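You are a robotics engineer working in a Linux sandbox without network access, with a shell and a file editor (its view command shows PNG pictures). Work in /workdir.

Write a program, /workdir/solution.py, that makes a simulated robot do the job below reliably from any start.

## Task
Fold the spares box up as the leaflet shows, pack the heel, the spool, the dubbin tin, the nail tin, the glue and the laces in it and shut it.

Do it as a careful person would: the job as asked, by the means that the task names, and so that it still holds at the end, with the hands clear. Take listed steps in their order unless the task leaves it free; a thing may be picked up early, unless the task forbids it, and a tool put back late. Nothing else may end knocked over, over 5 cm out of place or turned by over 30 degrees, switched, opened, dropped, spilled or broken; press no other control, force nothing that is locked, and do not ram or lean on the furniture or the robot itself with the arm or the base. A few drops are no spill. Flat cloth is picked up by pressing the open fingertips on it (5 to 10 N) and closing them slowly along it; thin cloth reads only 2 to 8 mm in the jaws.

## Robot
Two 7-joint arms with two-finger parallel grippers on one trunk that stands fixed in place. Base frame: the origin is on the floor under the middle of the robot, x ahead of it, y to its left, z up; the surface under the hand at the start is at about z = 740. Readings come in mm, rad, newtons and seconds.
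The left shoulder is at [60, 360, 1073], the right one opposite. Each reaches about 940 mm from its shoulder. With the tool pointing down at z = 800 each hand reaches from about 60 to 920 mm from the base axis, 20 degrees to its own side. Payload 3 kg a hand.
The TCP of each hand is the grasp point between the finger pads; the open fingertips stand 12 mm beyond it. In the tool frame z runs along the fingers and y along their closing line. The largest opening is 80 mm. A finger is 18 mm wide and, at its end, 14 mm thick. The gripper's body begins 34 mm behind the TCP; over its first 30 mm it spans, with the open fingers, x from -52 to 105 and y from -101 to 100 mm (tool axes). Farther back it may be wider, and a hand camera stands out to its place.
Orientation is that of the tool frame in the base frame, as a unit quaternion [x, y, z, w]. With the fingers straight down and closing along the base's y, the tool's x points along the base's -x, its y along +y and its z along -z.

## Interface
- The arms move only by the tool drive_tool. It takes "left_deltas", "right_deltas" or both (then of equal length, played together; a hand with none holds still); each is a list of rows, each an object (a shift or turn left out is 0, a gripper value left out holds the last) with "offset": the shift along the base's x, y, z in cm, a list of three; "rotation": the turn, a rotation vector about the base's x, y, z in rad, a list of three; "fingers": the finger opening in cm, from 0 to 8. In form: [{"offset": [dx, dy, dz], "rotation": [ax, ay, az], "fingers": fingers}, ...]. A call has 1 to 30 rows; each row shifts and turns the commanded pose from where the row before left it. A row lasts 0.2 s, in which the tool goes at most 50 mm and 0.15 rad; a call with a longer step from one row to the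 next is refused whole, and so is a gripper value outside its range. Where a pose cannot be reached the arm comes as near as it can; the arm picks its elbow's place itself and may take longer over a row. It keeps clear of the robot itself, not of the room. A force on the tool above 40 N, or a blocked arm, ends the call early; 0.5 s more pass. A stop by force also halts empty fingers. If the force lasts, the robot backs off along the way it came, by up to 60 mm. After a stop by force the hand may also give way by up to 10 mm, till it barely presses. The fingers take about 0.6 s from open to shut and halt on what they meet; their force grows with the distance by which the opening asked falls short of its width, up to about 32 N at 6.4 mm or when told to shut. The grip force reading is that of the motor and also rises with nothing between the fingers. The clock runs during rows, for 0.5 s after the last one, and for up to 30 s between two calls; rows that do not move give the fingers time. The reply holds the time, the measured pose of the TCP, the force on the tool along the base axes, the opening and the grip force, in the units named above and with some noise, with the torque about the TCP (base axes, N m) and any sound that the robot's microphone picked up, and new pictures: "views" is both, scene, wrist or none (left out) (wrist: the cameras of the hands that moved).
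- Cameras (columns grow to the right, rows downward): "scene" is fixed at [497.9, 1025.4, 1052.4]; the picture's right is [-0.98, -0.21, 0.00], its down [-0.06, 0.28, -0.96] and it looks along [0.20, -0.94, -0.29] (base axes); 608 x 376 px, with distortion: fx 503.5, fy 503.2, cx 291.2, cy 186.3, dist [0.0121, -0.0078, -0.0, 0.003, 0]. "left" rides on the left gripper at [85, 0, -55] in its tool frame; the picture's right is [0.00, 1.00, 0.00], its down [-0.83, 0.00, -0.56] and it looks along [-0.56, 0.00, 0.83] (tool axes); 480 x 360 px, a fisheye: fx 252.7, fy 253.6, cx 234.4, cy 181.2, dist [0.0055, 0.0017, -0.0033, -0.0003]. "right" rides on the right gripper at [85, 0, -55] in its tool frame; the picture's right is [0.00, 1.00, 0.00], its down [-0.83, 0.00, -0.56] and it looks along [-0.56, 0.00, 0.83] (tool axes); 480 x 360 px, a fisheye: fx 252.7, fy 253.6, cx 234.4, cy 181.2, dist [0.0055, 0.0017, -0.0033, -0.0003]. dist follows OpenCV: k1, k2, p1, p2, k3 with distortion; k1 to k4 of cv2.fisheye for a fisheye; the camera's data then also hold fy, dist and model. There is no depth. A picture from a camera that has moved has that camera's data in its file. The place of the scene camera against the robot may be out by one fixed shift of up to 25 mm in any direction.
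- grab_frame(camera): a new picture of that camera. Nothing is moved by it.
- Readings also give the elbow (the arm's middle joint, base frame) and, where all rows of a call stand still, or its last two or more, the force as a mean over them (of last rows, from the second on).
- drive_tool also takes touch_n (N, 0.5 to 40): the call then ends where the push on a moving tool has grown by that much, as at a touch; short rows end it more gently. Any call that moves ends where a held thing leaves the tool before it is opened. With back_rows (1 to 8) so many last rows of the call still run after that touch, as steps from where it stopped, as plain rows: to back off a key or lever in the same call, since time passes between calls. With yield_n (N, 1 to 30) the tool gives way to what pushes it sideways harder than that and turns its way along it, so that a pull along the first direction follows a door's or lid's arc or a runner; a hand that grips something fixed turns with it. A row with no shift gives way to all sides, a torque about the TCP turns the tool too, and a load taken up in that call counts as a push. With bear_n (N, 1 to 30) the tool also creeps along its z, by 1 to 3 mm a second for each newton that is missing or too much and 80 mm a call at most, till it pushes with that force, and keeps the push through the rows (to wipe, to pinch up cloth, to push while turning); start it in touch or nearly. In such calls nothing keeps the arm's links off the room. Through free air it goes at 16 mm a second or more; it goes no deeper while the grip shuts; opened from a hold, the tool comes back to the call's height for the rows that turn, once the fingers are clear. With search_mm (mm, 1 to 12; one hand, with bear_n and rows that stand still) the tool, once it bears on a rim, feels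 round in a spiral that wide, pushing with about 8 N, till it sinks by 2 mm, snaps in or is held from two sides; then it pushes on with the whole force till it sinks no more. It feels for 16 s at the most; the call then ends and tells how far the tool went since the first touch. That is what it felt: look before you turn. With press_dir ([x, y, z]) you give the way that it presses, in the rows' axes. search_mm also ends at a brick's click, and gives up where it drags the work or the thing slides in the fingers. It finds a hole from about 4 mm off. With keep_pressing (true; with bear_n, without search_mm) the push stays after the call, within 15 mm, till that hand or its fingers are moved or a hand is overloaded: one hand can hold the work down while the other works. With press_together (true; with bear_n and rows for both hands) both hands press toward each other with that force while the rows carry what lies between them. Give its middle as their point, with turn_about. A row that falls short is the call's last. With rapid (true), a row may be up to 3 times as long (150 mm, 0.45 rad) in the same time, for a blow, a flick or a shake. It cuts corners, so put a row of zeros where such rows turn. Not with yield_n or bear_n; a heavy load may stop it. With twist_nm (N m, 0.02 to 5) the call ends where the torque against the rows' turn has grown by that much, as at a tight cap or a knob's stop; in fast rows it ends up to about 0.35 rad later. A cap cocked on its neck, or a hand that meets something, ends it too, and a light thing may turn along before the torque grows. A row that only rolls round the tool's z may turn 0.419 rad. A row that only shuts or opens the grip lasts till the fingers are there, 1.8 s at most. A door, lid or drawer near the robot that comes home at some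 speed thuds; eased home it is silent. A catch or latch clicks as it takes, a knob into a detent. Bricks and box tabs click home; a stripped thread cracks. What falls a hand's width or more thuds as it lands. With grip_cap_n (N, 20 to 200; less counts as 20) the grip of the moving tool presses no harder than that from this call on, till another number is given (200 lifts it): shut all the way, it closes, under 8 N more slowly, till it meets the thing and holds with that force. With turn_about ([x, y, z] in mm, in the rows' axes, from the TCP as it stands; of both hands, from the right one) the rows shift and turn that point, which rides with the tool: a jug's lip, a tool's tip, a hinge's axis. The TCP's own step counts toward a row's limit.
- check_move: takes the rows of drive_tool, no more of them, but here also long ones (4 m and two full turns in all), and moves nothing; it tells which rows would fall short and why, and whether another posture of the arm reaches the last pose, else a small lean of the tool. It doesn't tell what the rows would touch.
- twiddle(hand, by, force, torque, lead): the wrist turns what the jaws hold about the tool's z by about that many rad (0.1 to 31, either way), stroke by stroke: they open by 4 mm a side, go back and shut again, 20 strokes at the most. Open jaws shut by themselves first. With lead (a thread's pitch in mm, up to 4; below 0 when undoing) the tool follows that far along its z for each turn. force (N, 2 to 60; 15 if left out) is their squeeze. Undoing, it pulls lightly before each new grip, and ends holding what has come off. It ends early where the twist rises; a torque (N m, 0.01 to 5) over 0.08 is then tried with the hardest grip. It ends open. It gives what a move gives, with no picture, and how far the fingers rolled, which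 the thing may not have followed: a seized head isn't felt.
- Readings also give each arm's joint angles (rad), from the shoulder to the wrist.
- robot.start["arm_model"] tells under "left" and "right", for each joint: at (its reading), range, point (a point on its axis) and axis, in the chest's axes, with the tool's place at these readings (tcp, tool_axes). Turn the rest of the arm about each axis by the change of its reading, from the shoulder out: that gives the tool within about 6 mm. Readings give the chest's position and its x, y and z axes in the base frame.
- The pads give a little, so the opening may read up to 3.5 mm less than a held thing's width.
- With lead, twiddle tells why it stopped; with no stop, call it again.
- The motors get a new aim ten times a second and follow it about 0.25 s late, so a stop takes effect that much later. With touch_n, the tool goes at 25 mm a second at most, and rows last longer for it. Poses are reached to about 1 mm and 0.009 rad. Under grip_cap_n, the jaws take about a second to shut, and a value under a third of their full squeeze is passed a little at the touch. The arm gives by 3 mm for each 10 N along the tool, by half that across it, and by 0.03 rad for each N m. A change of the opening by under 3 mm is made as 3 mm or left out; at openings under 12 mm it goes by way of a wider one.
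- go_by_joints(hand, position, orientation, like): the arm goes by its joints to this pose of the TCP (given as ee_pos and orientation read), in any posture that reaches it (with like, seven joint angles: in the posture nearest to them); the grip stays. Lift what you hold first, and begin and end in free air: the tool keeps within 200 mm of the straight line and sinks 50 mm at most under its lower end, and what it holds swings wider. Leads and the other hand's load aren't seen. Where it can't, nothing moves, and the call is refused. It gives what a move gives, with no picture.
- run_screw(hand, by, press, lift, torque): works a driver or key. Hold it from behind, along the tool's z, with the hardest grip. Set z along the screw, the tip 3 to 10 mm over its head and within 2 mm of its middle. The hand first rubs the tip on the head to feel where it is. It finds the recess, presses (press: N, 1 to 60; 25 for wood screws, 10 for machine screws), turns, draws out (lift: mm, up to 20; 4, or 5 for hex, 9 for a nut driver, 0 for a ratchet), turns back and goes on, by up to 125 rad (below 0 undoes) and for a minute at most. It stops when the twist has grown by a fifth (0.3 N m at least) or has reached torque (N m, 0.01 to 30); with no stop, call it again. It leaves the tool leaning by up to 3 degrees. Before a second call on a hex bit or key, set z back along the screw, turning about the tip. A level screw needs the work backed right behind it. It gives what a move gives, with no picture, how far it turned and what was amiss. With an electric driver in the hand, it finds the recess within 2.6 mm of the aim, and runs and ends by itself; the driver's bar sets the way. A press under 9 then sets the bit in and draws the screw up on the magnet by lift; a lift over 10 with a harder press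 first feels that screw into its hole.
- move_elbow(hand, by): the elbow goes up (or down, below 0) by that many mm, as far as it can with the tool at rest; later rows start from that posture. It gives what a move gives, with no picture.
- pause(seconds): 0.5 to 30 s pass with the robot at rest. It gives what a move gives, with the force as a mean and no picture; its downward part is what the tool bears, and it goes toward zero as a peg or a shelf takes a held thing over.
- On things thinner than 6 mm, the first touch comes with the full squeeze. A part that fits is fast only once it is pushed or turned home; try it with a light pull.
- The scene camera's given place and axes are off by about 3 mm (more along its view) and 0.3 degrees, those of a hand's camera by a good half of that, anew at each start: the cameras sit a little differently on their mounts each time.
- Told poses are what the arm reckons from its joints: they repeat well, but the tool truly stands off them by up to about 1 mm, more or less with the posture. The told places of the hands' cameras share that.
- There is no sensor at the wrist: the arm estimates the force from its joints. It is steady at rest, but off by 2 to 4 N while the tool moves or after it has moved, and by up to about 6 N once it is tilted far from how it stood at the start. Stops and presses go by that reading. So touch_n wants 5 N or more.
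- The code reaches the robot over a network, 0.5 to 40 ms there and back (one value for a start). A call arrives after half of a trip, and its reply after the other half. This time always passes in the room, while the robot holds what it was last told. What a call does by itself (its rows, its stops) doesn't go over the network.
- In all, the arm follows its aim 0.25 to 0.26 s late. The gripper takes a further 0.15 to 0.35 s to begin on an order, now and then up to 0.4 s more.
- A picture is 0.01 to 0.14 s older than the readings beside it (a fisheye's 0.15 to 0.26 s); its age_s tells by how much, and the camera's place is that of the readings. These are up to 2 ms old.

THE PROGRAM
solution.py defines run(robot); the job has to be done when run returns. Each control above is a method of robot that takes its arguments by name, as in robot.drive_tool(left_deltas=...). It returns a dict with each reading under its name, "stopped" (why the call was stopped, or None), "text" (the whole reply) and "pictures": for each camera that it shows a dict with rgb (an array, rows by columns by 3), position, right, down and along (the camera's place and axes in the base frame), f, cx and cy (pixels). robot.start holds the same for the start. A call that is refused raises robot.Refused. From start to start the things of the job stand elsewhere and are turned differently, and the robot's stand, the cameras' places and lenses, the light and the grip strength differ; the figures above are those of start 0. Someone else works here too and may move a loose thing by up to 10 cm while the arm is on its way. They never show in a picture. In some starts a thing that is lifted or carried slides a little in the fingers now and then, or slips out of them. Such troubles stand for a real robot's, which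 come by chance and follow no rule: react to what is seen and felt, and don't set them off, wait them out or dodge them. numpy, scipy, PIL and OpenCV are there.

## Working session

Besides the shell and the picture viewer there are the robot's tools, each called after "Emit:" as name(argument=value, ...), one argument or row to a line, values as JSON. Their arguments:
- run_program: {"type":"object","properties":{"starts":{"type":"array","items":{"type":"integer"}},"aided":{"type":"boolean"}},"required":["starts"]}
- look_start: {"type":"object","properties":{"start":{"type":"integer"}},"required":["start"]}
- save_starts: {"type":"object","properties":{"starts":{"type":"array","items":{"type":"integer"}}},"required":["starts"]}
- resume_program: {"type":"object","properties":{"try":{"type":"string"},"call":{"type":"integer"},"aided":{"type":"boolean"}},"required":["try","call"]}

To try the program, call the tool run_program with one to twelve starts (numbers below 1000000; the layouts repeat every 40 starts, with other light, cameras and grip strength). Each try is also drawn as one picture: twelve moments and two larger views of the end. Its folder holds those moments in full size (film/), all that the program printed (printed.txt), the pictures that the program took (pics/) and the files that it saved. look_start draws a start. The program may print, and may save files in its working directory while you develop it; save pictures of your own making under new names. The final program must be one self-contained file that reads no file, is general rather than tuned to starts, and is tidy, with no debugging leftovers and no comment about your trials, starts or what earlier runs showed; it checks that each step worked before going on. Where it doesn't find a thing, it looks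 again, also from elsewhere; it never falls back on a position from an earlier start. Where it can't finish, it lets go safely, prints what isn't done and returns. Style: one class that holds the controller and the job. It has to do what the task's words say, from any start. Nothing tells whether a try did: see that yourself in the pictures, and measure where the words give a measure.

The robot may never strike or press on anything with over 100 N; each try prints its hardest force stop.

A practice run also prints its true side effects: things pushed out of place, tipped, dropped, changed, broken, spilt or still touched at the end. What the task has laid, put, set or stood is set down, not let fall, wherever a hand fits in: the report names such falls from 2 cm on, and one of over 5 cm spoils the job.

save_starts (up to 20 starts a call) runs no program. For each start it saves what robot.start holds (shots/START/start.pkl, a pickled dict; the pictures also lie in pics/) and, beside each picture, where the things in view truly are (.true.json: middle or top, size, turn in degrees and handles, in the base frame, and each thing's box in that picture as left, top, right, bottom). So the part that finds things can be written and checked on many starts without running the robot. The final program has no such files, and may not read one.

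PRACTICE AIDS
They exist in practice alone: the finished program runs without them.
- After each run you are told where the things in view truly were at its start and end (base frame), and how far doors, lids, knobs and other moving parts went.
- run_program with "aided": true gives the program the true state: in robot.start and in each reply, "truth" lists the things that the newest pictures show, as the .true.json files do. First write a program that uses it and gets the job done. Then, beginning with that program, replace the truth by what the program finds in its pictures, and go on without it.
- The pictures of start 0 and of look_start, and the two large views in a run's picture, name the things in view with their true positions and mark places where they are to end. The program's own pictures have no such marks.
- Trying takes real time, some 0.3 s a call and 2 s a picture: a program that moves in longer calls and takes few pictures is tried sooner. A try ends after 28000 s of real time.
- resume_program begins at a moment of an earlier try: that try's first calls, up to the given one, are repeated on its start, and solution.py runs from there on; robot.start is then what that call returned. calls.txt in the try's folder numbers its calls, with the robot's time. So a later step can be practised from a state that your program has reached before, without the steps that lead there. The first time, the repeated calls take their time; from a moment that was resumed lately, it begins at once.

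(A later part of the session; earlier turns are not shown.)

```bash
cd /workdir && cat job.py
```

```text
    # Handling the spares

    def obstacles(self, name):
        """What the hand must keep off when it handles a spare: for each kind, its map of gaps, its height and its slope."""
        spares = [footprint(other, *where) for other, where in self.places.items() if other != name]
        kinds = [(gaps_to(spares), 28, 0), (gaps_to([self.leaflet]) - 6, np.inf, 0.5)]
        if self.shape['inner wall'] > 70:
            outer, inner, lid = (gaps_to([self.outline(*corners)]) for corners in
                                 (((113, 88), (113, -88)), ((109, 81), (109, -77)), ((112, 270), (112, 120))))
            kinds += [(np.maximum(outer, -inner), 52, 0), (lid, np.inf, 0)]
        return kinds

    def outline(self, *half):
        """A figure that is symmetric in u, in the base frame."""
        return self.origin + rim(both_halves(list(half)))[0] @ self.axes.T

    def grasps(self, name):
        """The grasps of a spare, the best first: merit, heading, whether it suits the box, base-frame pose and width."""
        place, yaw = self.places[name]
        outline, obstacles = np.array(SPARES[name][0], float), self.obstacles(name)
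        distance = np.linalg.norm(UNDER_SHOULDER - place)
        beyond = distance - np.clip(distance, 275, REACH)
        inward = (UNDER_SHOULDER - place) / distance * np.copysign(1, beyond)
        upended, options = name in self.upended, []
        for twist, aside in product((0, 180), (0, -5, 5)) if upended else product(range(0, 360, 15 if is_round(name) else 90), [0]):
            heading = (yaw + twist + 60) % 360 - 60
            width = np.ptp(outline @ vec(-sin(twist), cos(twist)))
            along = turn(Z, heading)[:, 0]
            lean = np.degrees(np.arcsin(min(abs(beyond) / (WRIST * abs(along @ inward) + 1e-6), 1)))
            if heading < 200 and lean < 50:
                pose = place + aside * along + grip_height(name, upended) * Z, posture(heading, min(lean, 40), along * np.sign(along @ inward))
                room = hand_room(obstacles, pose[0][None], pose[1], width)[0]
                suits = lean < 1 and not upended and (is_round(name) or twist % 180 == 0)
                merit = 2 * min(room, 3) + min(room, 10) / 2 + 4 * suits - 0.1 * lean - 0.2 * abs(aside) - 0.01 * abs(heading - 90)
                options.append((merit, heading, suits, pose, width))
        return sorted(options, key=lambda option: -option[0])

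    def pick(self, name):
        """Grasps a spare and lifts it just clear of the others. Gives the grasp's heading and whether it suits the box."""
        self.sight(name)
        if not self.grasps(name):
            raise RuntimeError(f'the {name} is out of reach')
        _, heading, suits, pose, width = self.grasps(name)[0]
        pose = self.to_box(pose)
        self.travel({RIGHT: shifted(pose, 54 * Z)}, height=110, jaws=min(width + 16, 80))
        self.move(RIGHT, pose, pace=5, touch_n=8)
        if self.pose(RIGHT)[0][2] > pose[0][2] + 4.5:
            raise RuntimeError(f'a finger landed on something beside the {name}')
        self.stay(RIGHT, 4, jaws=0, grip_cap_n=22)
        if self.opening(RIGHT) < 12:
            raise RuntimeError(f'the {name} was not between the fingers')
        self.holding = name, self.pose(RIGHT)
        self.shift(RIGHT, 30 * Z, pace=15)
        return heading, suits

    def carry(self, *poses):
        self.move(RIGHT, *poses, pace=30)
        if self.opening(RIGHT) < 12:
            raise RuntimeError(self.note_slip())

    def set_down(self, pose, yaw):
        """Lowers the held spare till it stands, lets go and lifts the hand."""
        name = self.holding[0]
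        if not self.move(RIGHT, shifted(pose, 8 * Z), pace=5, touch_n=7):
            self.move(RIGHT, shifted(pose, -2 * Z), pace=3, touch_n=6)
        if self.pose(RIGHT)[0][2] > pose[0][2] + 11:
            raise RuntimeError(f'the {name} landed on something')
        self.places[name] = self.to_base(pose)[0] * (1, 1, 0) + TABLE * Z, yaw
        self.holding = None
        self.stay(RIGHT, 2, jaws=min(self.opening(RIGHT) + 9, 80))
        self.shift(RIGHT, 100 * Z)

    def work_area(self, *goals):
        """The distance of each cell of the map from where the blank and the fingers pass on the way to goals and at the last."""
        swept = both_halves([(168, 350), (168, -175), (115, -175), (115, -203)])
        worked = both_halves([(220, 350), (220, -110), (170, -185), (115, -185), (115, -210), (35, -210), (35, -297)])
        stops = [(self.shape['x'], self.shape['y'], self.shape['yaw'])] + [(*goal, 0) for goal in goals]
        stations = [(swept, station) for leg in zip(stops, stops[1:]) for station in np.linspace(*leg, 17)] + [(worked, stops[-1])]
        return gaps_to([np.array(outline) @ turn(Z, yaw)[:2, :2].T + (x, y) for outline, (x, y, yaw) in stations])

    def parking_place(self, name, heading, axes, keep_off):
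        """A free patch toward the table's end for the held spare, with finger room for it and its neighbours: its place and turn."""
        obstacles, needed = self.obstacles(name), []
        for other in set(self.places) - {name}:
            for _, _, _, (place, other_axes), width in self.grasps(other)[:1]:
                needed += [place + tip @ other_axes.T for tip in fingertips(width)]
        ground = np.minimum.reduce([obstacles[0][0], gaps_to(needed) + 3, distance_from(self.clutter), keep_off - 9])
        spots = MAP[::2, ::2][((ground > 15) & (MAP[..., 1] < -100) & (np.linalg.norm(MAP - UNDER_SHOULDER, axis=2) < REACH - 5))[::2, ::2]]
        grips, width = spots + grip_height(name) * Z, 2 * half_size(name)[1]
        options = []
        for spin in np.arange(0, 181, 30) - heading if len(spots) else ():
            yaw, tool = (heading if is_round(name) else self.places[name][1]) + spin, turn(Z, spin) @ axes
            room = np.minimum.reduce([sample(ground, cell_of(spots[:, None] + footprint(name, 0, yaw))).min(axis=1),
                                      hand_room(obstacles, grips, tool, self.opening(RIGHT) - 4), hand_room(obstacles, grips, posture(yaw), width),
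                                      hand_range(grips, tool)])
            cost = (0.5 * spots[:, 1] + 0.15 * np.linalg.norm(spots - self.places[name][0], axis=1) + 0.05 * abs(spin + heading - 90)
                    + 2 * np.maximum(10 - room, 0) + 100 * np.maximum(4 - room, 0))
            options += [(cost.min(), room[cost.argmin()], spots[cost.argmin()], spin)]
        _, room, spot, spin = min(options, key=lambda option: option[0], default=(0, -np.inf, 0, 0))
        if room < 0:
            raise RuntimeError(f'there is no room to put the {name} aside')
        return spot, spin

    def park(self, name, heading, keep_off):
        """Takes the held spare out in front of the box and sets it down out of the way, tipped over if it stood on edge."""
        (u, v, z), axes = self.pose(RIGHT)
        tipped = axes @ turn(V, 45 * (name in self.upended))
        spot, spin = self.parking_place(name, heading, self.axes @ tipped, keep_off)
        there = self.to_box((spot, axes))[0] + z * Z, turn(Z, spin) @ tipped
        over = z + 36 * self.in_tray(u, v)
        self.carry((vec(u, v, over), axes), (vec(u, min(v, -138), over), axes), (vec(u, min(v, -138), z), axes), there)
        self.set_down(shifted(there, -30 * Z), self.places[name][1] + spin)

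    def in_tray(self, u, v):
        return self.shape['inner wall'] > 70 and abs(u) < 113 and abs(v) < 88

    def persist(self, action, tries=6):
        """Runs an action again, after drawing the hands back and looking at the box, as long as it is cut short."""
        for remaining in reversed(range(tries)):
            try:
                return action()
            except RuntimeError:
                if not remaining:
                    raise
                self.withdraw()
                self.locate({})

    def clear_work_area(self, goals):
        """Moves the spares that lie on the blank or in its way aside."""
        keep_off = self.work_area(*goals)

        def in_the_way(name):
            return sample(keep_off, cell_of(footprint(name, *self.places[name]))[None]).min() < 7

        def move_aside(name):
            self.park(name, self.pick(name)[0], keep_off)
            self.sight(name)
            if in_the_way(name):
                raise RuntimeError(f'the {name} is still in the way')

        for name in SPARES:
            if name not in self.places:
                self.sight(name)
        for name in sorted(filter(in_the_way, SPARES), key=lambda each: self.places[each][0][1]):
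            self.persist(lambda: move_aside(name))

    def pack(self, name):
        """Carries a spare low over the table, over the wall and down to its place in the box."""
        slot = SPARES[name][2]
        heading, suits = self.pick(name)
        if not suits:
            self.park(name, heading, gaps_to([self.outline((400, 350), (400, -110))]))
            heading, suits = self.pick(name)
        if not suits:
            raise RuntimeError(f"the {name} can't be held so that it fits its place")
        (u, v, low), axes = self.pose(RIGHT)
        goal = vec(*slot, grip_height(name) + CARD), posture(90)
        high, inside, entry = low + 36, goal[0][2] + 25, min(slot[1], -23)
        if self.in_tray(u, v):
            way = [(u, v, high), (*slot, high)]
        else:
            way = [(u, min(v, -138), low), (slot[0], -138, low), (slot[0], -138, high), (slot[0], entry, high), (slot[0], entry, inside)]
        self.carry((vec(*way[0]), axes), *((vec(*point), goal[1]) for point in way[1:] + [(*slot, inside)]))
        self.set_down(goal, self.places[name][1] + 90 - heading)
        self.fallen.discard(name)
        self.sight(name)
        place = self.to_box((self.places[name][0], np.eye(3)))[0]
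        if np.linalg.norm(place[:2] - slot) > 12:
            raise RuntimeError(f'the {name} is not in its place')

    # Folding

    def step(self, what, action, done, *outcomes):
        """Does a step and looks at the box, again and again, till done says that the step has worked."""
        for _ in range(5):
            try:
                action()
            except RuntimeError as trouble:
                print(f'While trying to {what}: {trouble}')
                self.withdraw()
            self.locate(*outcomes)
            if done(self.shape):
                return
        raise RuntimeError(f"couldn't {what}")

    def hold_down(self, hand, spot):
        """Pins the bottom to the table with shut fingertips, the hand leaning to its own side."""
        self.travel({hand: at(vec(*spot, 12), posture(-90 * SIDE[hand], 20, V * SIDE[hand]))}, jaws=0)
        self.shift(hand, -25 * Z, pace=2, touch_n=5)
        self.press(hand, 18)

    def slide(self, grips, goal):
        """Takes the box to goal and squares it up, the hands holding it in the poses given."""
        if np.linalg.norm(self.origin[:2] - goal) > 5 or abs(self.shape['yaw']) > 2:
            stations = [(self.origin + (vec(*goal, TABLE) - self.origin) * share, turn(Z, self.shape['yaw'] * (1 - share)))
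                        for share in np.linspace(0, 1, 9)[1:]]
            self.drive({hand: [self.to_box((origin + axes @ place, axes @ tool)) for origin, axes in stations]
                        for hand, (place, tool) in grips.items()}, pace=8, swing=0.03, rest=1)
            self.origin, self.axes = stations[-1]
            self.shape.update(x=goal[0], y=goal[1], yaw=0.0)

    def clamp_ears(self, name):
        """Squeezes one side's ears between a pad of each hand. Gives the hands' poses as a function of the ears' angles."""
        su = 1 if name == 'far' else -1
        begin = {LEFT: self.shape[f'{name} back ear'], RIGHT: self.shape[f'{name} front ear']}
        lift = dict.fromkeys(SIDE, 0)

        def on_ear(hand, angle, squeeze):
            out = V * SIDE[hand]
            point = arc(vec(su * 144, 0, 1.5) + out * 83.3, out, max(angle, begin[hand] * (begin[hand] > 5)), EAR - squeeze)
            return pad(point + lift[hand] * Z, out, 50)

        def ways(angles, squeeze):
            return {hand: [on_ear(hand, angle, squeeze) for angle in angles] for hand in SIDE}

        self.travel({hand: shifted(on_ear(hand, 0, -4.5), 6 * Z) for hand in SIDE}, jaws=50)
        for hand in SIDE:
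            beside = on_ear(hand, 0, -4.5)
            on_table = self.move(hand, shifted(beside, -4 * Z), pace=2, touch_n=5)
            lift[hand] = max((self.pose(hand)[0] - beside[0])[2], -0.6) + 0.1 if on_table else -2.0
        self.drive(ways([0], -4.5), pace=8, rest=2)
        idle, squeeze = self.force(LEFT) - self.force(RIGHT), 3.0
        while squeeze < 14:
            self.drive(ways([0], squeeze), pace=2.5, rest=2)
            missing = 18 - (self.force(LEFT) - self.force(RIGHT) - idle) @ V / 2
            if missing < 1.5:
                return lambda angles: ways(angles, squeeze)
            squeeze += min(missing / 2.5, 3)
        raise RuntimeError('the pads found no edge to bite on')

    def unclamp(self):
        self.drive({hand: [shifted(self.pose(hand), V * side * 28)] for hand, side in SIDE.items()}, pace=8)

    def slide_blank(self, goal):
        """Takes the flat blank to goal, clamped by a pair of ears that both arms reach with ease."""
        def strain(su):
            pads = [(hand, vec(144 * su, 168 * side, 0)) for hand, side in SIDE.items()]
            return max(abs(np.linalg.norm((place - SHOULDER[hand])[:2]) - 550)
                       for hand, point in pads for place in (self.origin + self.axes @ point, vec(*goal, 0) + point))

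        lifted = max(self.shape['near front ear'], self.shape['near back ear']) > 5
        ways = self.clamp_ears('far' if lifted or strain(1) < strain(-1) else 'near')([4])
        self.drive(ways, pace=2.5)
        self.slide({hand: way[0] for hand, way in ways.items()}, goal)
        self.unclamp()

    def peel_ears(self, name, goal):
        """With the blank at goal, clamps one side's ears and lifts their ends by friction."""
        def placed(shape):
            return np.hypot(shape['x'] - goal[0], shape['y'] - goal[1]) < 10 and abs(shape['yaw']) < 4

        if not placed(self.shape):
            self.step('slide the blank', lambda: self.slide_blank(goal), placed, {})
        ways = self.clamp_ears(name)
        self.drive(ways([4]), pace=2.5)
        self.drive(ways(np.linspace(5, 38, 26)), rest=3)
        self.unclamp()

    def fold_ears(self, hand):
        """Wedges the fingers under the ears on the hand's side and folds them far over, so that they spring back upright."""
        sv, holder = SIDE[hand], LEFT if hand == RIGHT else RIGHT
        out = V * sv
        self.hold_down(holder, (0, -42 * sv))
        for su, name in ((-1, 'near'), (1, 'far')):
            if self.shape[f"{name} {'back' if sv > 0 else 'front'} ear"] > 75:
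                continue

            def ways(angles):
                return [wedge(vec(su * 133, 83.3 * sv, 1.5), out, EAR - np.interp(angle, (14, 45), (1, 0)), -90 * sv, angle, 12,
< truncated lines 270-296 >
...t * 50, pace=12)
        self.travel({hand: at(vec(su * 100, su * 240, 150), posture(-45 * su))})

    def raise_front(self):
        """Tilts the blank by an ear to get the fingers under the front's end, and pushes the front wall upright."""
        crease, grip = vec(0, -86.5, 1.5), arc(vec(111.5, 81, 1.5), U, self.shape['far side'], 32, -38)

        def tilted(angle):
            corner, axes = vec(-108, -197, 0), turn(vec(-0.1, 1, 0), -angle)
            return corner + axes @ (grip - corner), axes @ posture(0)

        self.pinch(LEFT, tilted(0))
        self.slide(self.pinches, self.work_place())
        self.move(LEFT, *map(tilted, (7, 14, 21)), pace=8)
        self.travel({RIGHT: flank(vec(0, -208, 34), -V, -90, 50)}, jaws=0)
        self.shift(RIGHT, -14 * Z, pace=4, touch_n=6)
        self.shift(RIGHT, 26 * V, pace=8)
        self.move(LEFT, *map(tilted, (14, 7, 2)), pace=6)
        self.let_go(LEFT)
        self.hold_down(LEFT, (25, 35))
        self.move(RIGHT, *(wedge(crease, -V, 109, -90, *point) for point in ((16, 50, 14), (22, 45, 17), (30, 38, 22))), pace=5)
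        self.move(RIGHT, *(flank(arc(crease, -V, angle, radius), -V, -90, lean) for angle, radius, lean in
                           ((35, 80, 35), (50, 75, 35), (70, 73, 28), (85, 73, 20), (96, 73, 15))), pace=8, rest=16)
        self.shift(RIGHT, -75 * V + 10 * Z, pace=12)
        self.shift(RIGHT, -30 * V + 60 * Z)

    def close_sides(self):
        """Drags both sides upright by an ear each, and leaves the left hand's body bearing on the back ears."""
        def on_back_ear(angle, up):
            return at(arc(vec(110.5, 86, 1.5), U, angle, 50.5, -38.5) + up * Z, turn(U, -8) @ posture(-90, np.clip(92 - angle, 0, 22), U), vec(-3, 72, -34))

        def on_front_ear(angle, up):
            return at(arc(vec(-110.5, -84, 1.5), -U, angle, 50.5, -38.5) + up * Z, posture(90, 20, -U), vec(0, 3, 12))

        self.travel({LEFT: on_back_ear(45, 5)}, height=120, jaws=0)
        self.travel({RIGHT: on_front_ear(45, 5)}, height=120, jaws=0)
        for angles in ((45, 50, 55, 60), (65, 70, 75), (80, 86, 92)):
            self.drive({LEFT: [on_back_ear(angle, np.interp(angle, (45, 50, 80, 92), (2, -2, -3.5, -2.5))) for angle in angles],
                        RIGHT: [on_front_ear(angle, np.interp(angle, (45, 50, 70, 92), (2, -1.5, -2, 1))) for angle in angles]},
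                       pace=4, swing=0.04, rest=2)
        self.press(LEFT, 20)
        self.shift(RIGHT, -10 * U + 25 * Z, pace=10)
        self.move(RIGHT, (vec(-83, -120, 105), self.pose(RIGHT)[1]), (vec(-60, -205, 125), posture(60)))

    def roll_front(self):
        """Rolls the inner wall over the front ears, with one finger on it and the other behind the front wall."""
        def inner_finger(v, z, opening, lean):
            return *at(vec(0, v, z), posture(0, lean, -V), TIP + V * opening / 2), opening

        if self.shape['inner wall'] < 25:
            way = [(-190, 66, 50, 12), (-135, 72, 50, 12), (-105, 84, 50, 12), (-80, 88, 52, 12), (-54, 80, 56, 12), (-37, 62, 56, 10)]
        else:
            way = [(-135, 71, 56, 33), (-70, 71, 56, 33), (-43, 65, 56, 27)]
        self.travel({RIGHT: inner_finger(*way[0])[:2]}, height=125, jaws=way[0][2], grip_cap_n=200)
        self.move(RIGHT, *(inner_finger(*point) for point in way[1:] + [(-36, 47, 54, 5)]), pace=6)
        self.shape.update(SPRUNG)
        closing = np.vstack([np.linspace((-38.5, 42.5, 51, 3), (-44, 34, 45, 0), 3), np.linspace((-47, 32, 42, -1), (-59, 27, 28.5, -3), 5)])
        self.move(RIGHT, *(inner_finger(*point) for point in closing), pace=3, rest=2)

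    def squeeze_front(self):
        """Squeezes the inner wall to the front wall, rocking the jaws till its tabs are over their slots."""
        def outer_finger(opening, lean):
            height = max(self.to_box(self.measured(RIGHT))[0][2] - 18, 22)
            return *at(vec(0, -88.5, height), posture(0, lean, -V), TIP - V * opening / 2), opening

        for opening, lean in ((25, -3), (22, -2), (19, 0), (16, 2), (12, 4)):
            self.move(RIGHT, outer_finger(opening, lean), pace=1.5, swing=0.02, rest=1)
        self.stay(RIGHT, 2, jaws=0)
        for _ in range(4):
            closed = self.opening(RIGHT) < 10.5
            for lean in (8, -6, 0):
                self.move(RIGHT, outer_finger(self.opening(RIGHT) - 1, lean)[:2], pace=1.5, swing=0.03, rest=2)
            if closed or self.clicks:
                break
        self.shift(RIGHT, -10 * Z, pace=1.5, touch_n=20)
        self.stay(RIGHT, 3, jaws=22)

    def lock_front(self):
        """Closes the sides, rolls the front over their ears and works its tabs home, with jaws and palm, till both click."""
        self.close_sides()
        self.clicks = 0
        for _ in range(3):
            with suppress(RuntimeError):
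                self.roll_front()
                for push in (26, 28, 30, 30):
                    self.squeeze_front()
                    self.move(RIGHT, (vec(0, -83, 28), posture(0)), pace=3)
                    self.shift(RIGHT, -20 * Z, pace=1.5, touch_n=push)
                    if self.clicks >= 2:
                        break
            self.back_off(RIGHT)
            self.move(RIGHT, at(vec(0, -200, 150), posture(0)))
            if self.clicks >= 2:
                return
            self.press(LEFT, 20)

    def drag_tray(self, yaw, goal):
        """Takes the tray by its front wall and slides it to goal."""
        self.pinch(RIGHT, (vec(0, -83, 40), posture(yaw)))
        self.slide(self.pinches, goal)

    def loosen_lid(self, x):
        """Draws the tray to the middle, tips it to get under the lid, and creases the back wall so that the lid floats."""
        def tipped(angle):
            edge, axes = vec(0, -88, 0), turn(U, angle)
            return edge + axes @ (vec(0, -83, 40) - edge), axes @ posture(0)

        def under(share):
            return wedge(arc(arc(BACK_CREASE, V, 37 * share, WALL), V, 64 * share, LID), V, TUCK, -90, 70 * share, 35, 22)

        self.drag_tray(0, (x, 0))
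        self.move(RIGHT, tipped(7), tipped(14), swing=0.03, rest=2)
        self.travel({LEFT: shifted(under(0.15), 35 * V)}, height=120, jaws=0)
        self.move(LEFT, under(0.15), pace=10)
        self.move(RIGHT, tipped(7), tipped(0), swing=0.03, rest=2)
        self.move(LEFT, *map(under, np.linspace(0.23, 1, 10)), pace=10, rest=17)
        self.move(LEFT, *map(under, np.linspace(0.88, 0.3, 6)), pace=15)
        self.shift(LEFT, 70 * V - 10 * Z, pace=15)
        self.let_go(RIGHT)

    def fold_tuck(self, x, hand, crease, out, yaw, most, spot, holder_axes):
        """Puts the fingers under a wing or the flap of the floating lid, pins the lid and folds that tuck over to most."""
        holder = LEFT if hand == RIGHT else RIGHT

        def ways(angles):
            return [wedge(crease, out, TUCK, yaw, angle, np.interp(angle, (40, 100), (25, 15)), np.interp(angle, (25, 70, 95, 150), (12, 12, 9, 12))) for angle in angles]

        if np.linalg.norm(self.origin[:2] - (x, 0)) > 18:
            self.drag_tray(0, (x, 0))
            self.let_go(RIGHT)
        under = flank(crease + out * (TUCK - 11) + 17 * sin(25) * Z, out, yaw, 25)
        self.travel({hand: shifted(under, out * 22 + 3 * Z)}, height=120, jaws=0)
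        self.move(hand, under, pace=8)
        self.travel({holder: at(vec(*spot, 45), holder_axes)}, height=110, jaws=0)
        self.move(holder, at(vec(*spot, 6), holder_axes), pace=5)
        self.press(holder, 21)
        self.move(hand, *ways((30, 35, 40, 50, 60, 70, 78)), pace=5)
        self.move(hand, *ways(np.linspace(78, most, 8)[1:]), pace=9, rest=22)
        self.move(hand, *ways(np.linspace(most, 70, 6)[1:]), pace=14)
        self.shift(hand, out * 15 + 70 * Z)
        self.release(holder)
        self.shift(holder, 70 * Z)

    def raise_back(self):
        """Slides the tray well onto the table and stands the back wall up, the right hand holding the tray."""
        self.drag_tray(180, (max(self.origin[0], self.table_edge + 135), 0))
        self.travel({LEFT: shifted(under_lid(11, 0, 35, 20), 45 * V)}, height=230, jaws=0)
        self.move(LEFT, *(under_lid(*point) for point in
                          ((11, 0, 35, 20), (20, 5, 35, 20), (30, 10, 35, 20), (40, 13, 35, 20), (50, 15, 35, 22), (60, 17, 32, 22),
                           (70, 18, 28, 22), (80, 19, 25, 22), (90, 20, 22, 22))), pace=10, rest=15)
        self.move(LEFT, under_lid(70, 12, 28, 22), under_lid(50, 5, 35, 22), pace=15)
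        self.shift(LEFT, 50 * V, pace=15)
        self.let_go(RIGHT)

    def lower_lid(self):
        """The left hand brings the lid down and goes astride it, while the right holds the box."""
        on_rim = at(vec(0, -80, 72), posture(90, 58, -V))
        self.travel({RIGHT: shifted(on_rim, -50 * V)}, jaws=60)
        self.move(RIGHT, on_rim, pace=15)
        self.shift(RIGHT, -20 * Z, pace=3, touch_n=5)
        self.press(RIGHT, 18)
        if self.shape['lid'] < 30:
            way = [(11, 0, 40, 12), (30, 2, 40, 12), (45, 5, 40, 14), (60, 8, 35, 20), (75, 10, 30, 24), (90, 18, 30, 24), (90, 30, 30, 24), (90, 42, 30, 24)]
            way = way[max(sum(point[0] + point[1] < self.shape['back wall'] + self.shape['lid'] for point in way) - 1, 0):]
            turning, opening = (46, 137), [on_lid(40, 120, 0, 33, 40), on_lid(38, 110, 0, 33, 80)]
        else:
            # A lid that has been down before is pushed by its hinge, or it folds first and its wings jam on the back ears.
            way = [(back, 52, 30, 150) for back in (40, 60, 75, 90)]
            turning, opening = (38, 50), []
        self.travel({LEFT: shifted(under_lid(*way[0]), 45 * V)}, height=270, jaws=0)
        self.move(LEFT, *(under_lid(*point) for point in way), pace=12)
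        self.move(LEFT, *(on_lid(*turning, yaw, 30) for yaw in (-90, -60, -30, 0)), *opening,
                  on_lid(35, 60, 0, 33, 80), astride(32, 8), astride(28, 6), astride(28), pace=8, rest=2)
        self.release(RIGHT, 10 * Z)
        self.move(RIGHT, on_rim, shifted(on_rim, -45 * V))

    def tuck_flap(self, gape, most):
        """Pushes the flap in by most while the lid sinks from that gape. Tells whether it went down behind the front wall."""
        start = on_flap(gape, 25)
        self.move(RIGHT, (vec(0, -135, start[0][2]), start[1]), start)
        way = ((gape, 40), (gape, 55), (gape, 70), (gape, 85), (min(gape, 24), 100), (min(gape, 20), most), (16, most), (14, most - 2, 23), (11, 107, 16))
        self.drive({LEFT: [astride(point[0]) for point in way], RIGHT: [on_flap(*point) for point in way]}, pace=3, rest=1)
        self.shift(RIGHT, -40 * V + 10 * Z, pace=10)
        return not self.move(LEFT, astride(7), astride(3), pace=3, touch_n=12)

    def shut(self):
        """Brings the lid down and tucks the springy flap in, which keeps it shut."""
        self.lower_lid()
        for gape, most in ((28, 118), (17, 124), (17, 130)):
            self.move(LEFT, astride(gape), pace=3)
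            if self.tuck_flap(gape, most):
                self.move(LEFT, astride(-1), astride(-4), pace=3, rest=10)
                break
        self.shift(LEFT, 8 * V + 5 * Z, pace=3)
        self.shift(LEFT, 10 * V + 20 * Z, pace=4)
        self.shift(LEFT, 100 * V + 140 * Z)

    # The job

    def work_place(self):
        """Where the box is folded: both arms reach all its panels there, clear of the leaflet."""
        return min(np.clip(self.table_edge + 160, 526, 560), self.leaflet[:, 0].min() - 240), 110.0

    def fold_box(self):
        x, y = self.work_place()
        backed = max(x, self.table_edge + 152)
        goals = (backed, y - 1.5 * max(backed - 606, 0)), (x, y)
        self.clear_work_area(goals)
        self.locate({})
        for name, goal in zip(('near', 'far'), goals):
            ears = [f'{name} front ear', f'{name} back ear']
            self.step(f'lift the {name} ears', lambda: self.peel_ears(name, goal),
                      lambda shape: min(shape[ear] for ear in ears) > 9, dict.fromkeys(ears, 14))
        for hand, end in ((RIGHT, 'front'), (LEFT, 'back')):
            ears = [f'near {end} ear', f'far {end} ear']
            self.step(f'fold the {end} ears', lambda: self.fold_ears(hand),
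                      lambda shape: min(shape[ear] for ear in ears) > 75, dict.fromkeys(ears, 90), {ears[0]: 90})
        for su, name in ((1, 'far side'), (-1, 'near side')):
            self.step(f'raise the {name}', lambda: self.raise_side(su), lambda shape: shape[name] > 44, {name: 53})
        self.step('raise the front wall', self.raise_front, lambda shape: shape['front wall'] > 35, {'front wall': 48, 'wall top': 2})
        self.step('lock the front wall', self.lock_front,
                  lambda shape: min(shape[name] for name in ('front wall', 'near side', 'far side')) > 75, TRAY, SPRUNG)
        self.shape.update(TRAY)
        self.settled.update(TRAY)
        far = min(max(x, self.table_edge + 112), self.leaflet[:, 0].min() - 265)
        near = min(np.clip(far, 505, 560), self.leaflet[:, 0].min() - 195)
        self.step('loosen the lid', lambda: self.loosen_lid(near), lambda shape: shape['back wall'] + shape['lid'] > 8, {'back wall': 15, 'lid': 0})
        for name, rests, tuck in (('near wing', 95, (near, RIGHT, vec(-107, 250, 1.5), -U, 0, 172, (58, 215), posture(0, 20, U))),
                                  ('far wing', 95, (far, LEFT, vec(107, 245, 1.5), U, 0, 172, (-56, 192), posture(-90, 25, -V))),
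                                  ('flap', 60, (far, LEFT, vec(0, 303, 1.5), V, -90, 105, (0, 200), posture(90, 25, -V)))):
            self.step(f'fold the {name}', lambda: self.fold_tuck(*tuck), lambda shape: shape[name] > rests - 10, {name: rests, 'lid': 0})
            self.settled.add(name)
        self.step('raise the back wall', self.raise_back, lambda shape: shape['back wall'] > 28, {'back wall': 43, 'lid': 6})

    def shut_box(self):
        self.locate({})
        self.step('shut the lid', self.shut, lambda shape: shape['back wall'] > 80 and shape['back wall'] + shape['lid'] > 174,
                  *({'back wall': back, 'lid': lid, 'flap': flap} for back, lid, flap in ((88, 93, 86), (87, 78, 90), (80, 58, 62), (55, 50, 60))))

    def run(self):
        stages = [('find the things', self.survey), ('fold the box', self.fold_box)]
        stages += [(f'pack the {name}', lambda name=name: self.persist(lambda: self.pack(name))) for name in SPARES]
        stages += [('shut the box', self.shut_box)]
        for index, (_, stage) in enumerate(stages):
            try:
                stage()
            except (RuntimeError, self.robot.Refused) as trouble:
                print(f"Stopped: {trouble}. Not done: {', '.join(what for what, _ in stages[index:])}.")
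                self.withdraw()
                return
        print('The box is folded, packed and shut.')


def run(robot):
    BoxPacker(robot).run()
```

```bash
cd /workdir && cat t23.py; cat off.py; cat x3.py; cat dbg.py; cat sm2.sh; ls runs | tail -20
```

```text
exec(open('off.py').read())
tiles=[]
for s,name,n0 in ((81,'dubbin tin',444),(97,'dubbin tin',461),(99,'heel',305),(93,'laces',429),(99,'laces',533),(85,'laces',491)):
    d='runs/081_start%d'%s; b=job_of(d,n0+4); b.fallen={name}; row=[]
    for rec in [r for r in records(d) if r[0]>n0 and r[5]!='locate' and r[1]=='right'][:3]:
        if rec[0]<n0+4: continue
        p=dev(b,rec); t=rec[4][name]; c=np.array(t['centre']); view=b.level_view(p)
        row.append(np.clip(crop(b,p,c,60,2)*1.6,0,255).astype(np.uint8))
        j,i=cell_of(c).round().astype(int); L=b.likeness(name,True,view)[i-30:i+30,j-30:j+30][::-1,::-1]
        row.append(cv2.resize(np.dstack([L>0.7,L>1,L>1.3]).astype(np.uint8)*255,None,fx=4,fy=4,interpolation=cv2.INTER_NEAREST))
        print(s,name,rec[0],b.to_box((p['position'],np.eye(3)))[0],b.to_box((c,np.eye(3)))[0],[np.round(b.find(name,u,p)[0],2) for u in (False,True)])
    tiles.append(np.hstack((row+[np.zeros((240,240,3),np.uint8)]*6)[:4]))
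cv2.imwrite('/tmp/a.png',np.hstack([np.vstack(tiles[:3]),np.vstack(tiles[3:])])[...,::-1])
import pickle,glob,sys
exec(open('head.py').read()+open('motion.py').read()+open('vision.py').read()+open('job.py').read())
np.set_printoptions(precision=1,suppress=True,linewidth=200)
class R: pass
def records(d):
    out=[]
    with open(d+'/pics.pkl','rb') as f:
        while True:
            try: out.append(pickle.load(f))
            except EOFError: return out
def job_of(d,n=None):
    fs=sorted(glob.glob(d+'/state_*.pkl')); f=[x for x in fs if n is None or int(x[-7:-4])<=n] or fs[:1]
    b=BoxPacker.__new__(BoxPacker); b.__dict__.update(pickle.load(open(f[-1],'rb'))); return b
def dev(b,rec):
    n,hand,w,pic,T=rec[:5]; b.reading={hand+'_width':w}
    p=b.develop(hand,{'pictures':{hand:pic}}); p['T']=T; p['n']=n; return p
def crop(b,p,c,r=50,k=3,z=0,key='rgb'):
    g=np.dstack([*np.meshgrid(np.arange(c[0]+r,c[0]-r,-1/k),np.arange(c[1]+r,c[1]-r,-1/k),indexing='ij'),np.full((2*r*k,2*r*k),TABLE+z)])
    return sample(p[key],b.pixels(p,g))
def topix(c,r,k,pts): return np.stack([(c[1]+r-pts[:,1])*k,(c[0]+r-pts[:,0])*k],1)

class Dropper(Debug):
    def carry(s, *poses):
        name = s.holding[0]
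        if sys._getframe(1).f_code.co_name == 'pack' and name not in s.dropped and len(poses) == 6:
            s.dropped.add(name)
            v = s.rng.uniform(-105, -58); (u, _, high), axes = poses[3]; held = s.holding
            s.move(RIGHT, *poses[:3], (vec(u, v - 4, high), axes), pace=30)
            s.holding = None
            s.move(RIGHT, (vec(u, v + 16, high), axes, s.opening(RIGHT) + 12), pace=12, rest=3)
            s.holding = held; why = s.note_slip()
            s.shift(RIGHT, 60 * Z, rest=3); s.robot.grab_frame(camera='right'); s.robot.grab_frame(camera='scene'); t = s.robot.T[name]
            print('DROP', s.robot.n, name, 'at %.0f %.0f ->' % (u, v), s.to_box((np.array(t['centre']), np.eye(3)))[0], t['yaw'], '' if t['n'] >= s.robot.n - 1 else 'UNSEEN')
            s.save()
            raise RuntimeError(why)
        return Debug.carry(s, *poses)
    def persist(s, action, tries=6):
        try: return Debug.persist(s, action, 4)
        except RuntimeError as e: print('GAVE UP', s.robot.n, e); s.withdraw()
def run(robot):
    spy = Spy(robot); job = spy.job = Dropper(spy); job.dropped = set(); job.rng = np.random.default_rng(int(robot.start['pictures']['left']['rgb'].sum()))
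    try: job.run()
    except Exception: print(traceback.format_exc())
    print('END %.0fs cpu %.0fs' % (job.reading['time_s'], time.process_time()))


# ---- practice only ----
import sys, time, pickle, traceback
np.set_printoptions(precision=1, suppress=True, linewidth=200)
LOG = open('log.txt', 'w')
def print(*a): LOG.write(' '.join(str(x) for x in a) + '\n'); LOG.flush()
NAMES = {n: 'spares box ' + {'flap': 'lid flap'}.get(n, n.replace('near', 'left').replace('far', 'right').replace('wing', 'lid wing')) for n in CREASES}
def short(n): return ''.join(w[0] for w in n.split()).upper() + ('l' if n == 'flap' else '')
def fk(m, q):
    P = np.array(m['point'], float); A = np.array(m['axis'], float); t = np.array(m['tcp'], float); R = np.array(m['tool_axes'], float).T
    for i in range(7):
        r = Rotation.from_rotvec(A[i]/np.linalg.norm(A[i])*(q[i]-m['at'][i])).as_matrix(); o = P[i].copy()
        P[i+1:] = (P[i+1:]-o) @ r.T + o; A[i+1:] = A[i+1:] @ r.T; t = r @ (t-o) + o; R = r @ R
    return P + (0, 0, 1073), A, t + (0, 0, 1073), R
def seg(a, b, c, d):
    s = np.linspace(0, 1, 15)[:, None]; X = a+(b-a)*s; Y = c+(d-c)*s
    return np.linalg.norm(X[:, None]-Y[None], axis=2).min()
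def pts(m, q):
    P,A,t,R=fk(m,q); z=R[:,2]; x=R[:,0]; y=R[:,1]
    return dict(fore=(P[3],P[4]), j7=(t-z*250,t-z*110), w6=(P[4]-A[5]*60,P[4]+A[5]*60), l6=(P[4],t-z*207), bulge=(t-z*135+y*55,)*2, hand=(t-z*70-y*75,t-z*70+y*75), cam=(t-z*62+x*92,)*2)
RAD=dict(fore=60,j7=48,w6=55,l6=55,bulge=35,hand=35,cam=22)
def clear(M, r):
    key = [k for k in r if k.startswith('left_joint')][0][4:]
    a,b=pts(M['left'],r['left'+key]),pts(M['right'],r['right'+key])
    return sorted((round(seg(*a[i],*b[j])-RAD[i]-RAD[j]),i,j) for i in a for j in b)[:2], np.round(r['left'+key],2).tolist(), np.round(r['right'+key],2).tolist()
class Spy:
    def __init__(s, robot): s.r = robot; s.start = robot.start; s.Refused = robot.Refused; s.T = {}; s.n = 0; s.note(robot.start); s.last = robot.start; s.M = robot.start.get('arm_model') or __import__('json').load(open('/workdir/runs/043_start20/model.json'))
    def note(s, r):
        for t in r.get('truth', []): s.T[t['name']] = dict(t, n=s.n)
        return r
    def grab_frame(s, **k): s.n += 1; return s.note(s.r.grab_frame(**k))
    def go_by_joints(s, **k):
        s.n += 1; r = s.r.go_by_joints(**k); TR.write('%d %.0f untwist:0 %s %s\n' % (s.n, r['time_s'], k['hand'], r['stopped'] or '')); JT.write('%d %s\n' % (s.n, clear(s.M, r))); return r
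    def drive_tool(s, **k):
        s.n += 1; r = s.last = s.r.drive_tool(**k)
        f = sys._getframe(1)
        while f.f_code.co_name in ('drive', 'move', 'shift', 'stay', 'travel', 'press', 'release', 'carry', 'slide'): f = f.f_back
        stop = r['stopped'] or ''
        TR.write('%d %.0f %s:%d %s %s %s\n' % (s.n, r['time_s'], f.f_code.co_name, f.f_lineno, ' | '.join('%s %s F%s w%.1f' % (h[0], s.job.to_box((np.array(r[h + '_ee_pos']), np.eye(3)))[0], (s.job.axes.T @ r[h + '_ft_force']).round(), r[h + '_width']) for h in SIDE if h + '_deltas' in k), stop[:60], r.get('heard') or '')); TR.flush()
        c = clear(s.M, r); JT.write('%d %s\n' % (s.n, c)); JT.flush()
        if stop and 'as was asked' not in stop: print('  STOP call', s.n, f.f_code.co_name, stop[:120])
        if r.get('heard'): print('  heard', r['heard'], f.f_code.co_name)
        return r
TR = open('trace.txt', 'w'); JT = open('joints.txt', 'w')
class Debug(BoxPacker):
    def develop(s, hand, reply):
        p = BoxPacker.develop(s, hand, reply); p['n'] = s.robot.n
        with open('pics.pkl', 'ab') as f: pickle.dump((s.robot.n, hand, s.reading[hand + '_width'], reply['pictures'][hand], dict(s.robot.T), sys._getframe(3).f_code.co_name), f)
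        return p
    def save(s):
        pickle.dump({k: v for k, v in s.__dict__.items() if k not in ('robot', 'reading', 'clutter') and not callable(v)}, open('state_%03d.pkl' % s.robot.n, 'wb'))
    def adopt(s, shape, misses):
        ok = BoxPacker.adopt(s, shape, misses); T = s.robot.T; b = T.get('spares box')
        txt = ' '.join('%s=%.0f' % (short(n), shape[n]) + ('(%.0f)' % T[NAMES[n]]['now'] if T.get(NAMES[n], {'n': -9})['n'] >= s.robot.n - 1 else '') for n in CREASES if abs(shape[n]) > 4 or abs(T.get(NAMES[n], {}).get('now', 0)) > 4)
        print('%d %.0fs' % (s.robot.n, s.reading['time_s']), 'box' if ok else 'REJECT', '%.0f %.0f %.1f' % (shape['x'], shape['y'], shape['yaw']), 'err %.1f %.1f %.1f' % (shape['x'] - b['centre'][0], shape['y'] - b['centre'][1], shape['yaw'] - b['yaw']) if b else '', 'n%d m%.2f' % (len(misses), np.median(abs(misses))), txt)
        s.save(); return ok
    def map_table(s, *a):
        BoxPacker.map_table(s, *a); l = s.robot.T.get('leaflet')
        print('edge', s.table_edge, 'leaflet', s.leaflet[:, 0].min(), l and (l['centre'][0] - 96, l['yaw']), 'mount', s.mount[LEFT], s.mount[RIGHT])
    def missed(s, hand):
        m = BoxPacker.missed(s, hand)
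        if m > 4 and not s.reading['stopped'] and sys._getframe(1).f_locals.get('options', {}).get('bear_n') is None:
            d = [{'offset': list((s.aim[hand][0] - s.measured(hand)[0]) / 10), 'rotation': list(Rotation.from_matrix(s.aim[hand][1] @ s.measured(hand)[1].T).as_rotvec())}]
            s.robot.n += 1; why = s.robot.r.check_move(**{hand + '_deltas': d})['text'][:140].replace('\n', ' ')
            print('  MISS call', s.robot.n - 1, hand, '%.0f' % m, why)
        return m
    def find(s, name, upended, picture):
        r = BoxPacker.find(s, name, upended, picture); s.shares = getattr(s, 'shares', []) + ['%s%.2f' % ('^' * upended, r[0])]; return r
    def spot(s, name, pictures):
        s.shares = []; ok = BoxPacker.spot(s, name, pictures); t = s.robot.T.get(name)
        print('  %d spot' % s.robot.n, name, *s.shares, s.places[name][0][:2] if ok else 'NONE', ('err %s %.0f' % (s.places[name][0][:2] - t['centre'][:2], (s.places[name][1] - t['yaw'] + 45) % 90 - 45) if ok else t['centre']) if t else '', 'z%.0f' % (t['centre'][2] - 740) if t and name in s.fallen else '', 'UP' * (name in s.upended))
        return ok
    def step(s, what, *a):
        print('STEP', what, s.robot.n); return BoxPacker.step(s, what, *a)
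    def withdraw(s):
        print('  withdraw', s.robot.n, repr(sys.exc_info()[1])[:110]); BoxPacker.withdraw(s)
def run(robot):
    spy = Spy(robot); job = spy.job = Debug(spy)
    try: job.run()
    except Exception: print(traceback.format_exc())
    print('END %.0fs cpu %.0fs' % (job.reading['time_s'], time.process_time()))
#!/bin/sh
./sm.sh $1 | grep -v "\(squeeze\|roll\)_front stopped in row .* (right hand): the held\|STEP lock\|^edge\|STEP slide the blank" | awk '/^== /{printf "\n%s ", $2; next} /^The box is/{printf "OK "; next} /^END/{printf "%s", $2; next} {printf "\n   %s", substr($0,1,150)}' | grep -v "^   [0-9]* [0-9]*s box [0-9]* 1[01][0-9] -\?0\.. \(err [-0-9. ]* \)\?n2[0-9]* m0\... *\(NFE=1. NBE=1.\)\? *$"; echo
075_start98
076_start200
076_start201
076_start202
076_start203
076_start204
076_start205
076_start206
076_start207
078_start201
079_start201
080_start201
081_start107
081_start114
081_start81
081_start85
081_start88
081_start93
081_start97
081_start99
```

```bash
cd /workdir && time python3 t23.py
```

```text
81 dubbin tin 449 [-44.7 -99.8 184.2] [-45.8 -51.3  27. ] [np.float64(0.44), np.float64(0.33)]
81 dubbin tin 451 [ -44.2 -144.4  184.4] [-45.8 -51.3  27. ] [np.float64(0.31), np.float64(0.31)]
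81 dubbin tin 453 [ -32.5 -336.   334.4] [-45.8 -51.3  27. ] [np.float64(0.52), np.float64(0.51)]
97 dubbin tin 466 [-42.2 -98.2 184.8] [-43.2 -54.5  26. ] [np.float64(0.48), np.float64(0.31)]
97 dubbin tin 468 [ -42.  -142.8  184.8] [-43.2 -54.5  26. ] [np.float64(0.46), np.float64(0.42)]
97 dubbin tin 470 [ -31.9 -336.2  335.6] [-43.2 -54.5  26. ] [np.float64(0.61), np.float64(0.59)]
99 heel 310 [ -16.8 -101.9  184.6] [-17.7 -61.4  29. ] [np.float64(0.5), np.float64(0.35)]
99 heel 312 [ -17.2 -147.   185. ] [-17.7 -61.4  29. ] [np.float64(0.49), np.float64(0.49)]
99 heel 314 [ -65.6 -336.3  334.7] [-17.7 -61.4  29. ] [np.float64(1.0), np.float64(1.0)]
93 laces 434 [ 41.3 -99.8 184.6] [ 43.5 -62.1  18. ] [np.float64(0.43), np.float64(0.25)]
93 laces 436 [  41.3 -145.   184.1] [ 43.5 -62.1  18. ] [np.float64(0.63), np.float64(0.61)]
93 laces 438 [ -65.9 -337.1  334.1] [ 43.5 -62.1  18. ] [np.float64(0.17), np.float64(0.14)]
99 laces 538 [  43.1 -103.4  184.4] [ 42.9 -62.2  18. ] [np.float64(0.39), np.float64(0.19)]
99 laces 548 [  44.  -101.6  184.5] [ 42.9 -62.2  18. ] [np.float64(0.38), np.float64(0.16)]
99 laces 558 [  43.7 -104.2  184.4] [ 41.9 -62.2  18. ] [np.float64(0.37), np.float64(0.18)]
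85 laces 496 [  41.3 -112.1  184.8] [ 43.1 -83.3  65. ] [np.float64(1.0), np.float64(1.0)]
85 laces 498 [  41.2 -157.2  185.1] [ 43.1 -83.3  65. ] [np.float64(1.0), np.float64(1.0)]
85 laces 501 [ -36.3 -334.7  334.2] [ 43.1 -83.3  65. ] [np.float64(0.14), np.float64(0.13)]
real	0m2.076s
user	0m2.196s
sys	0m0.165s
```

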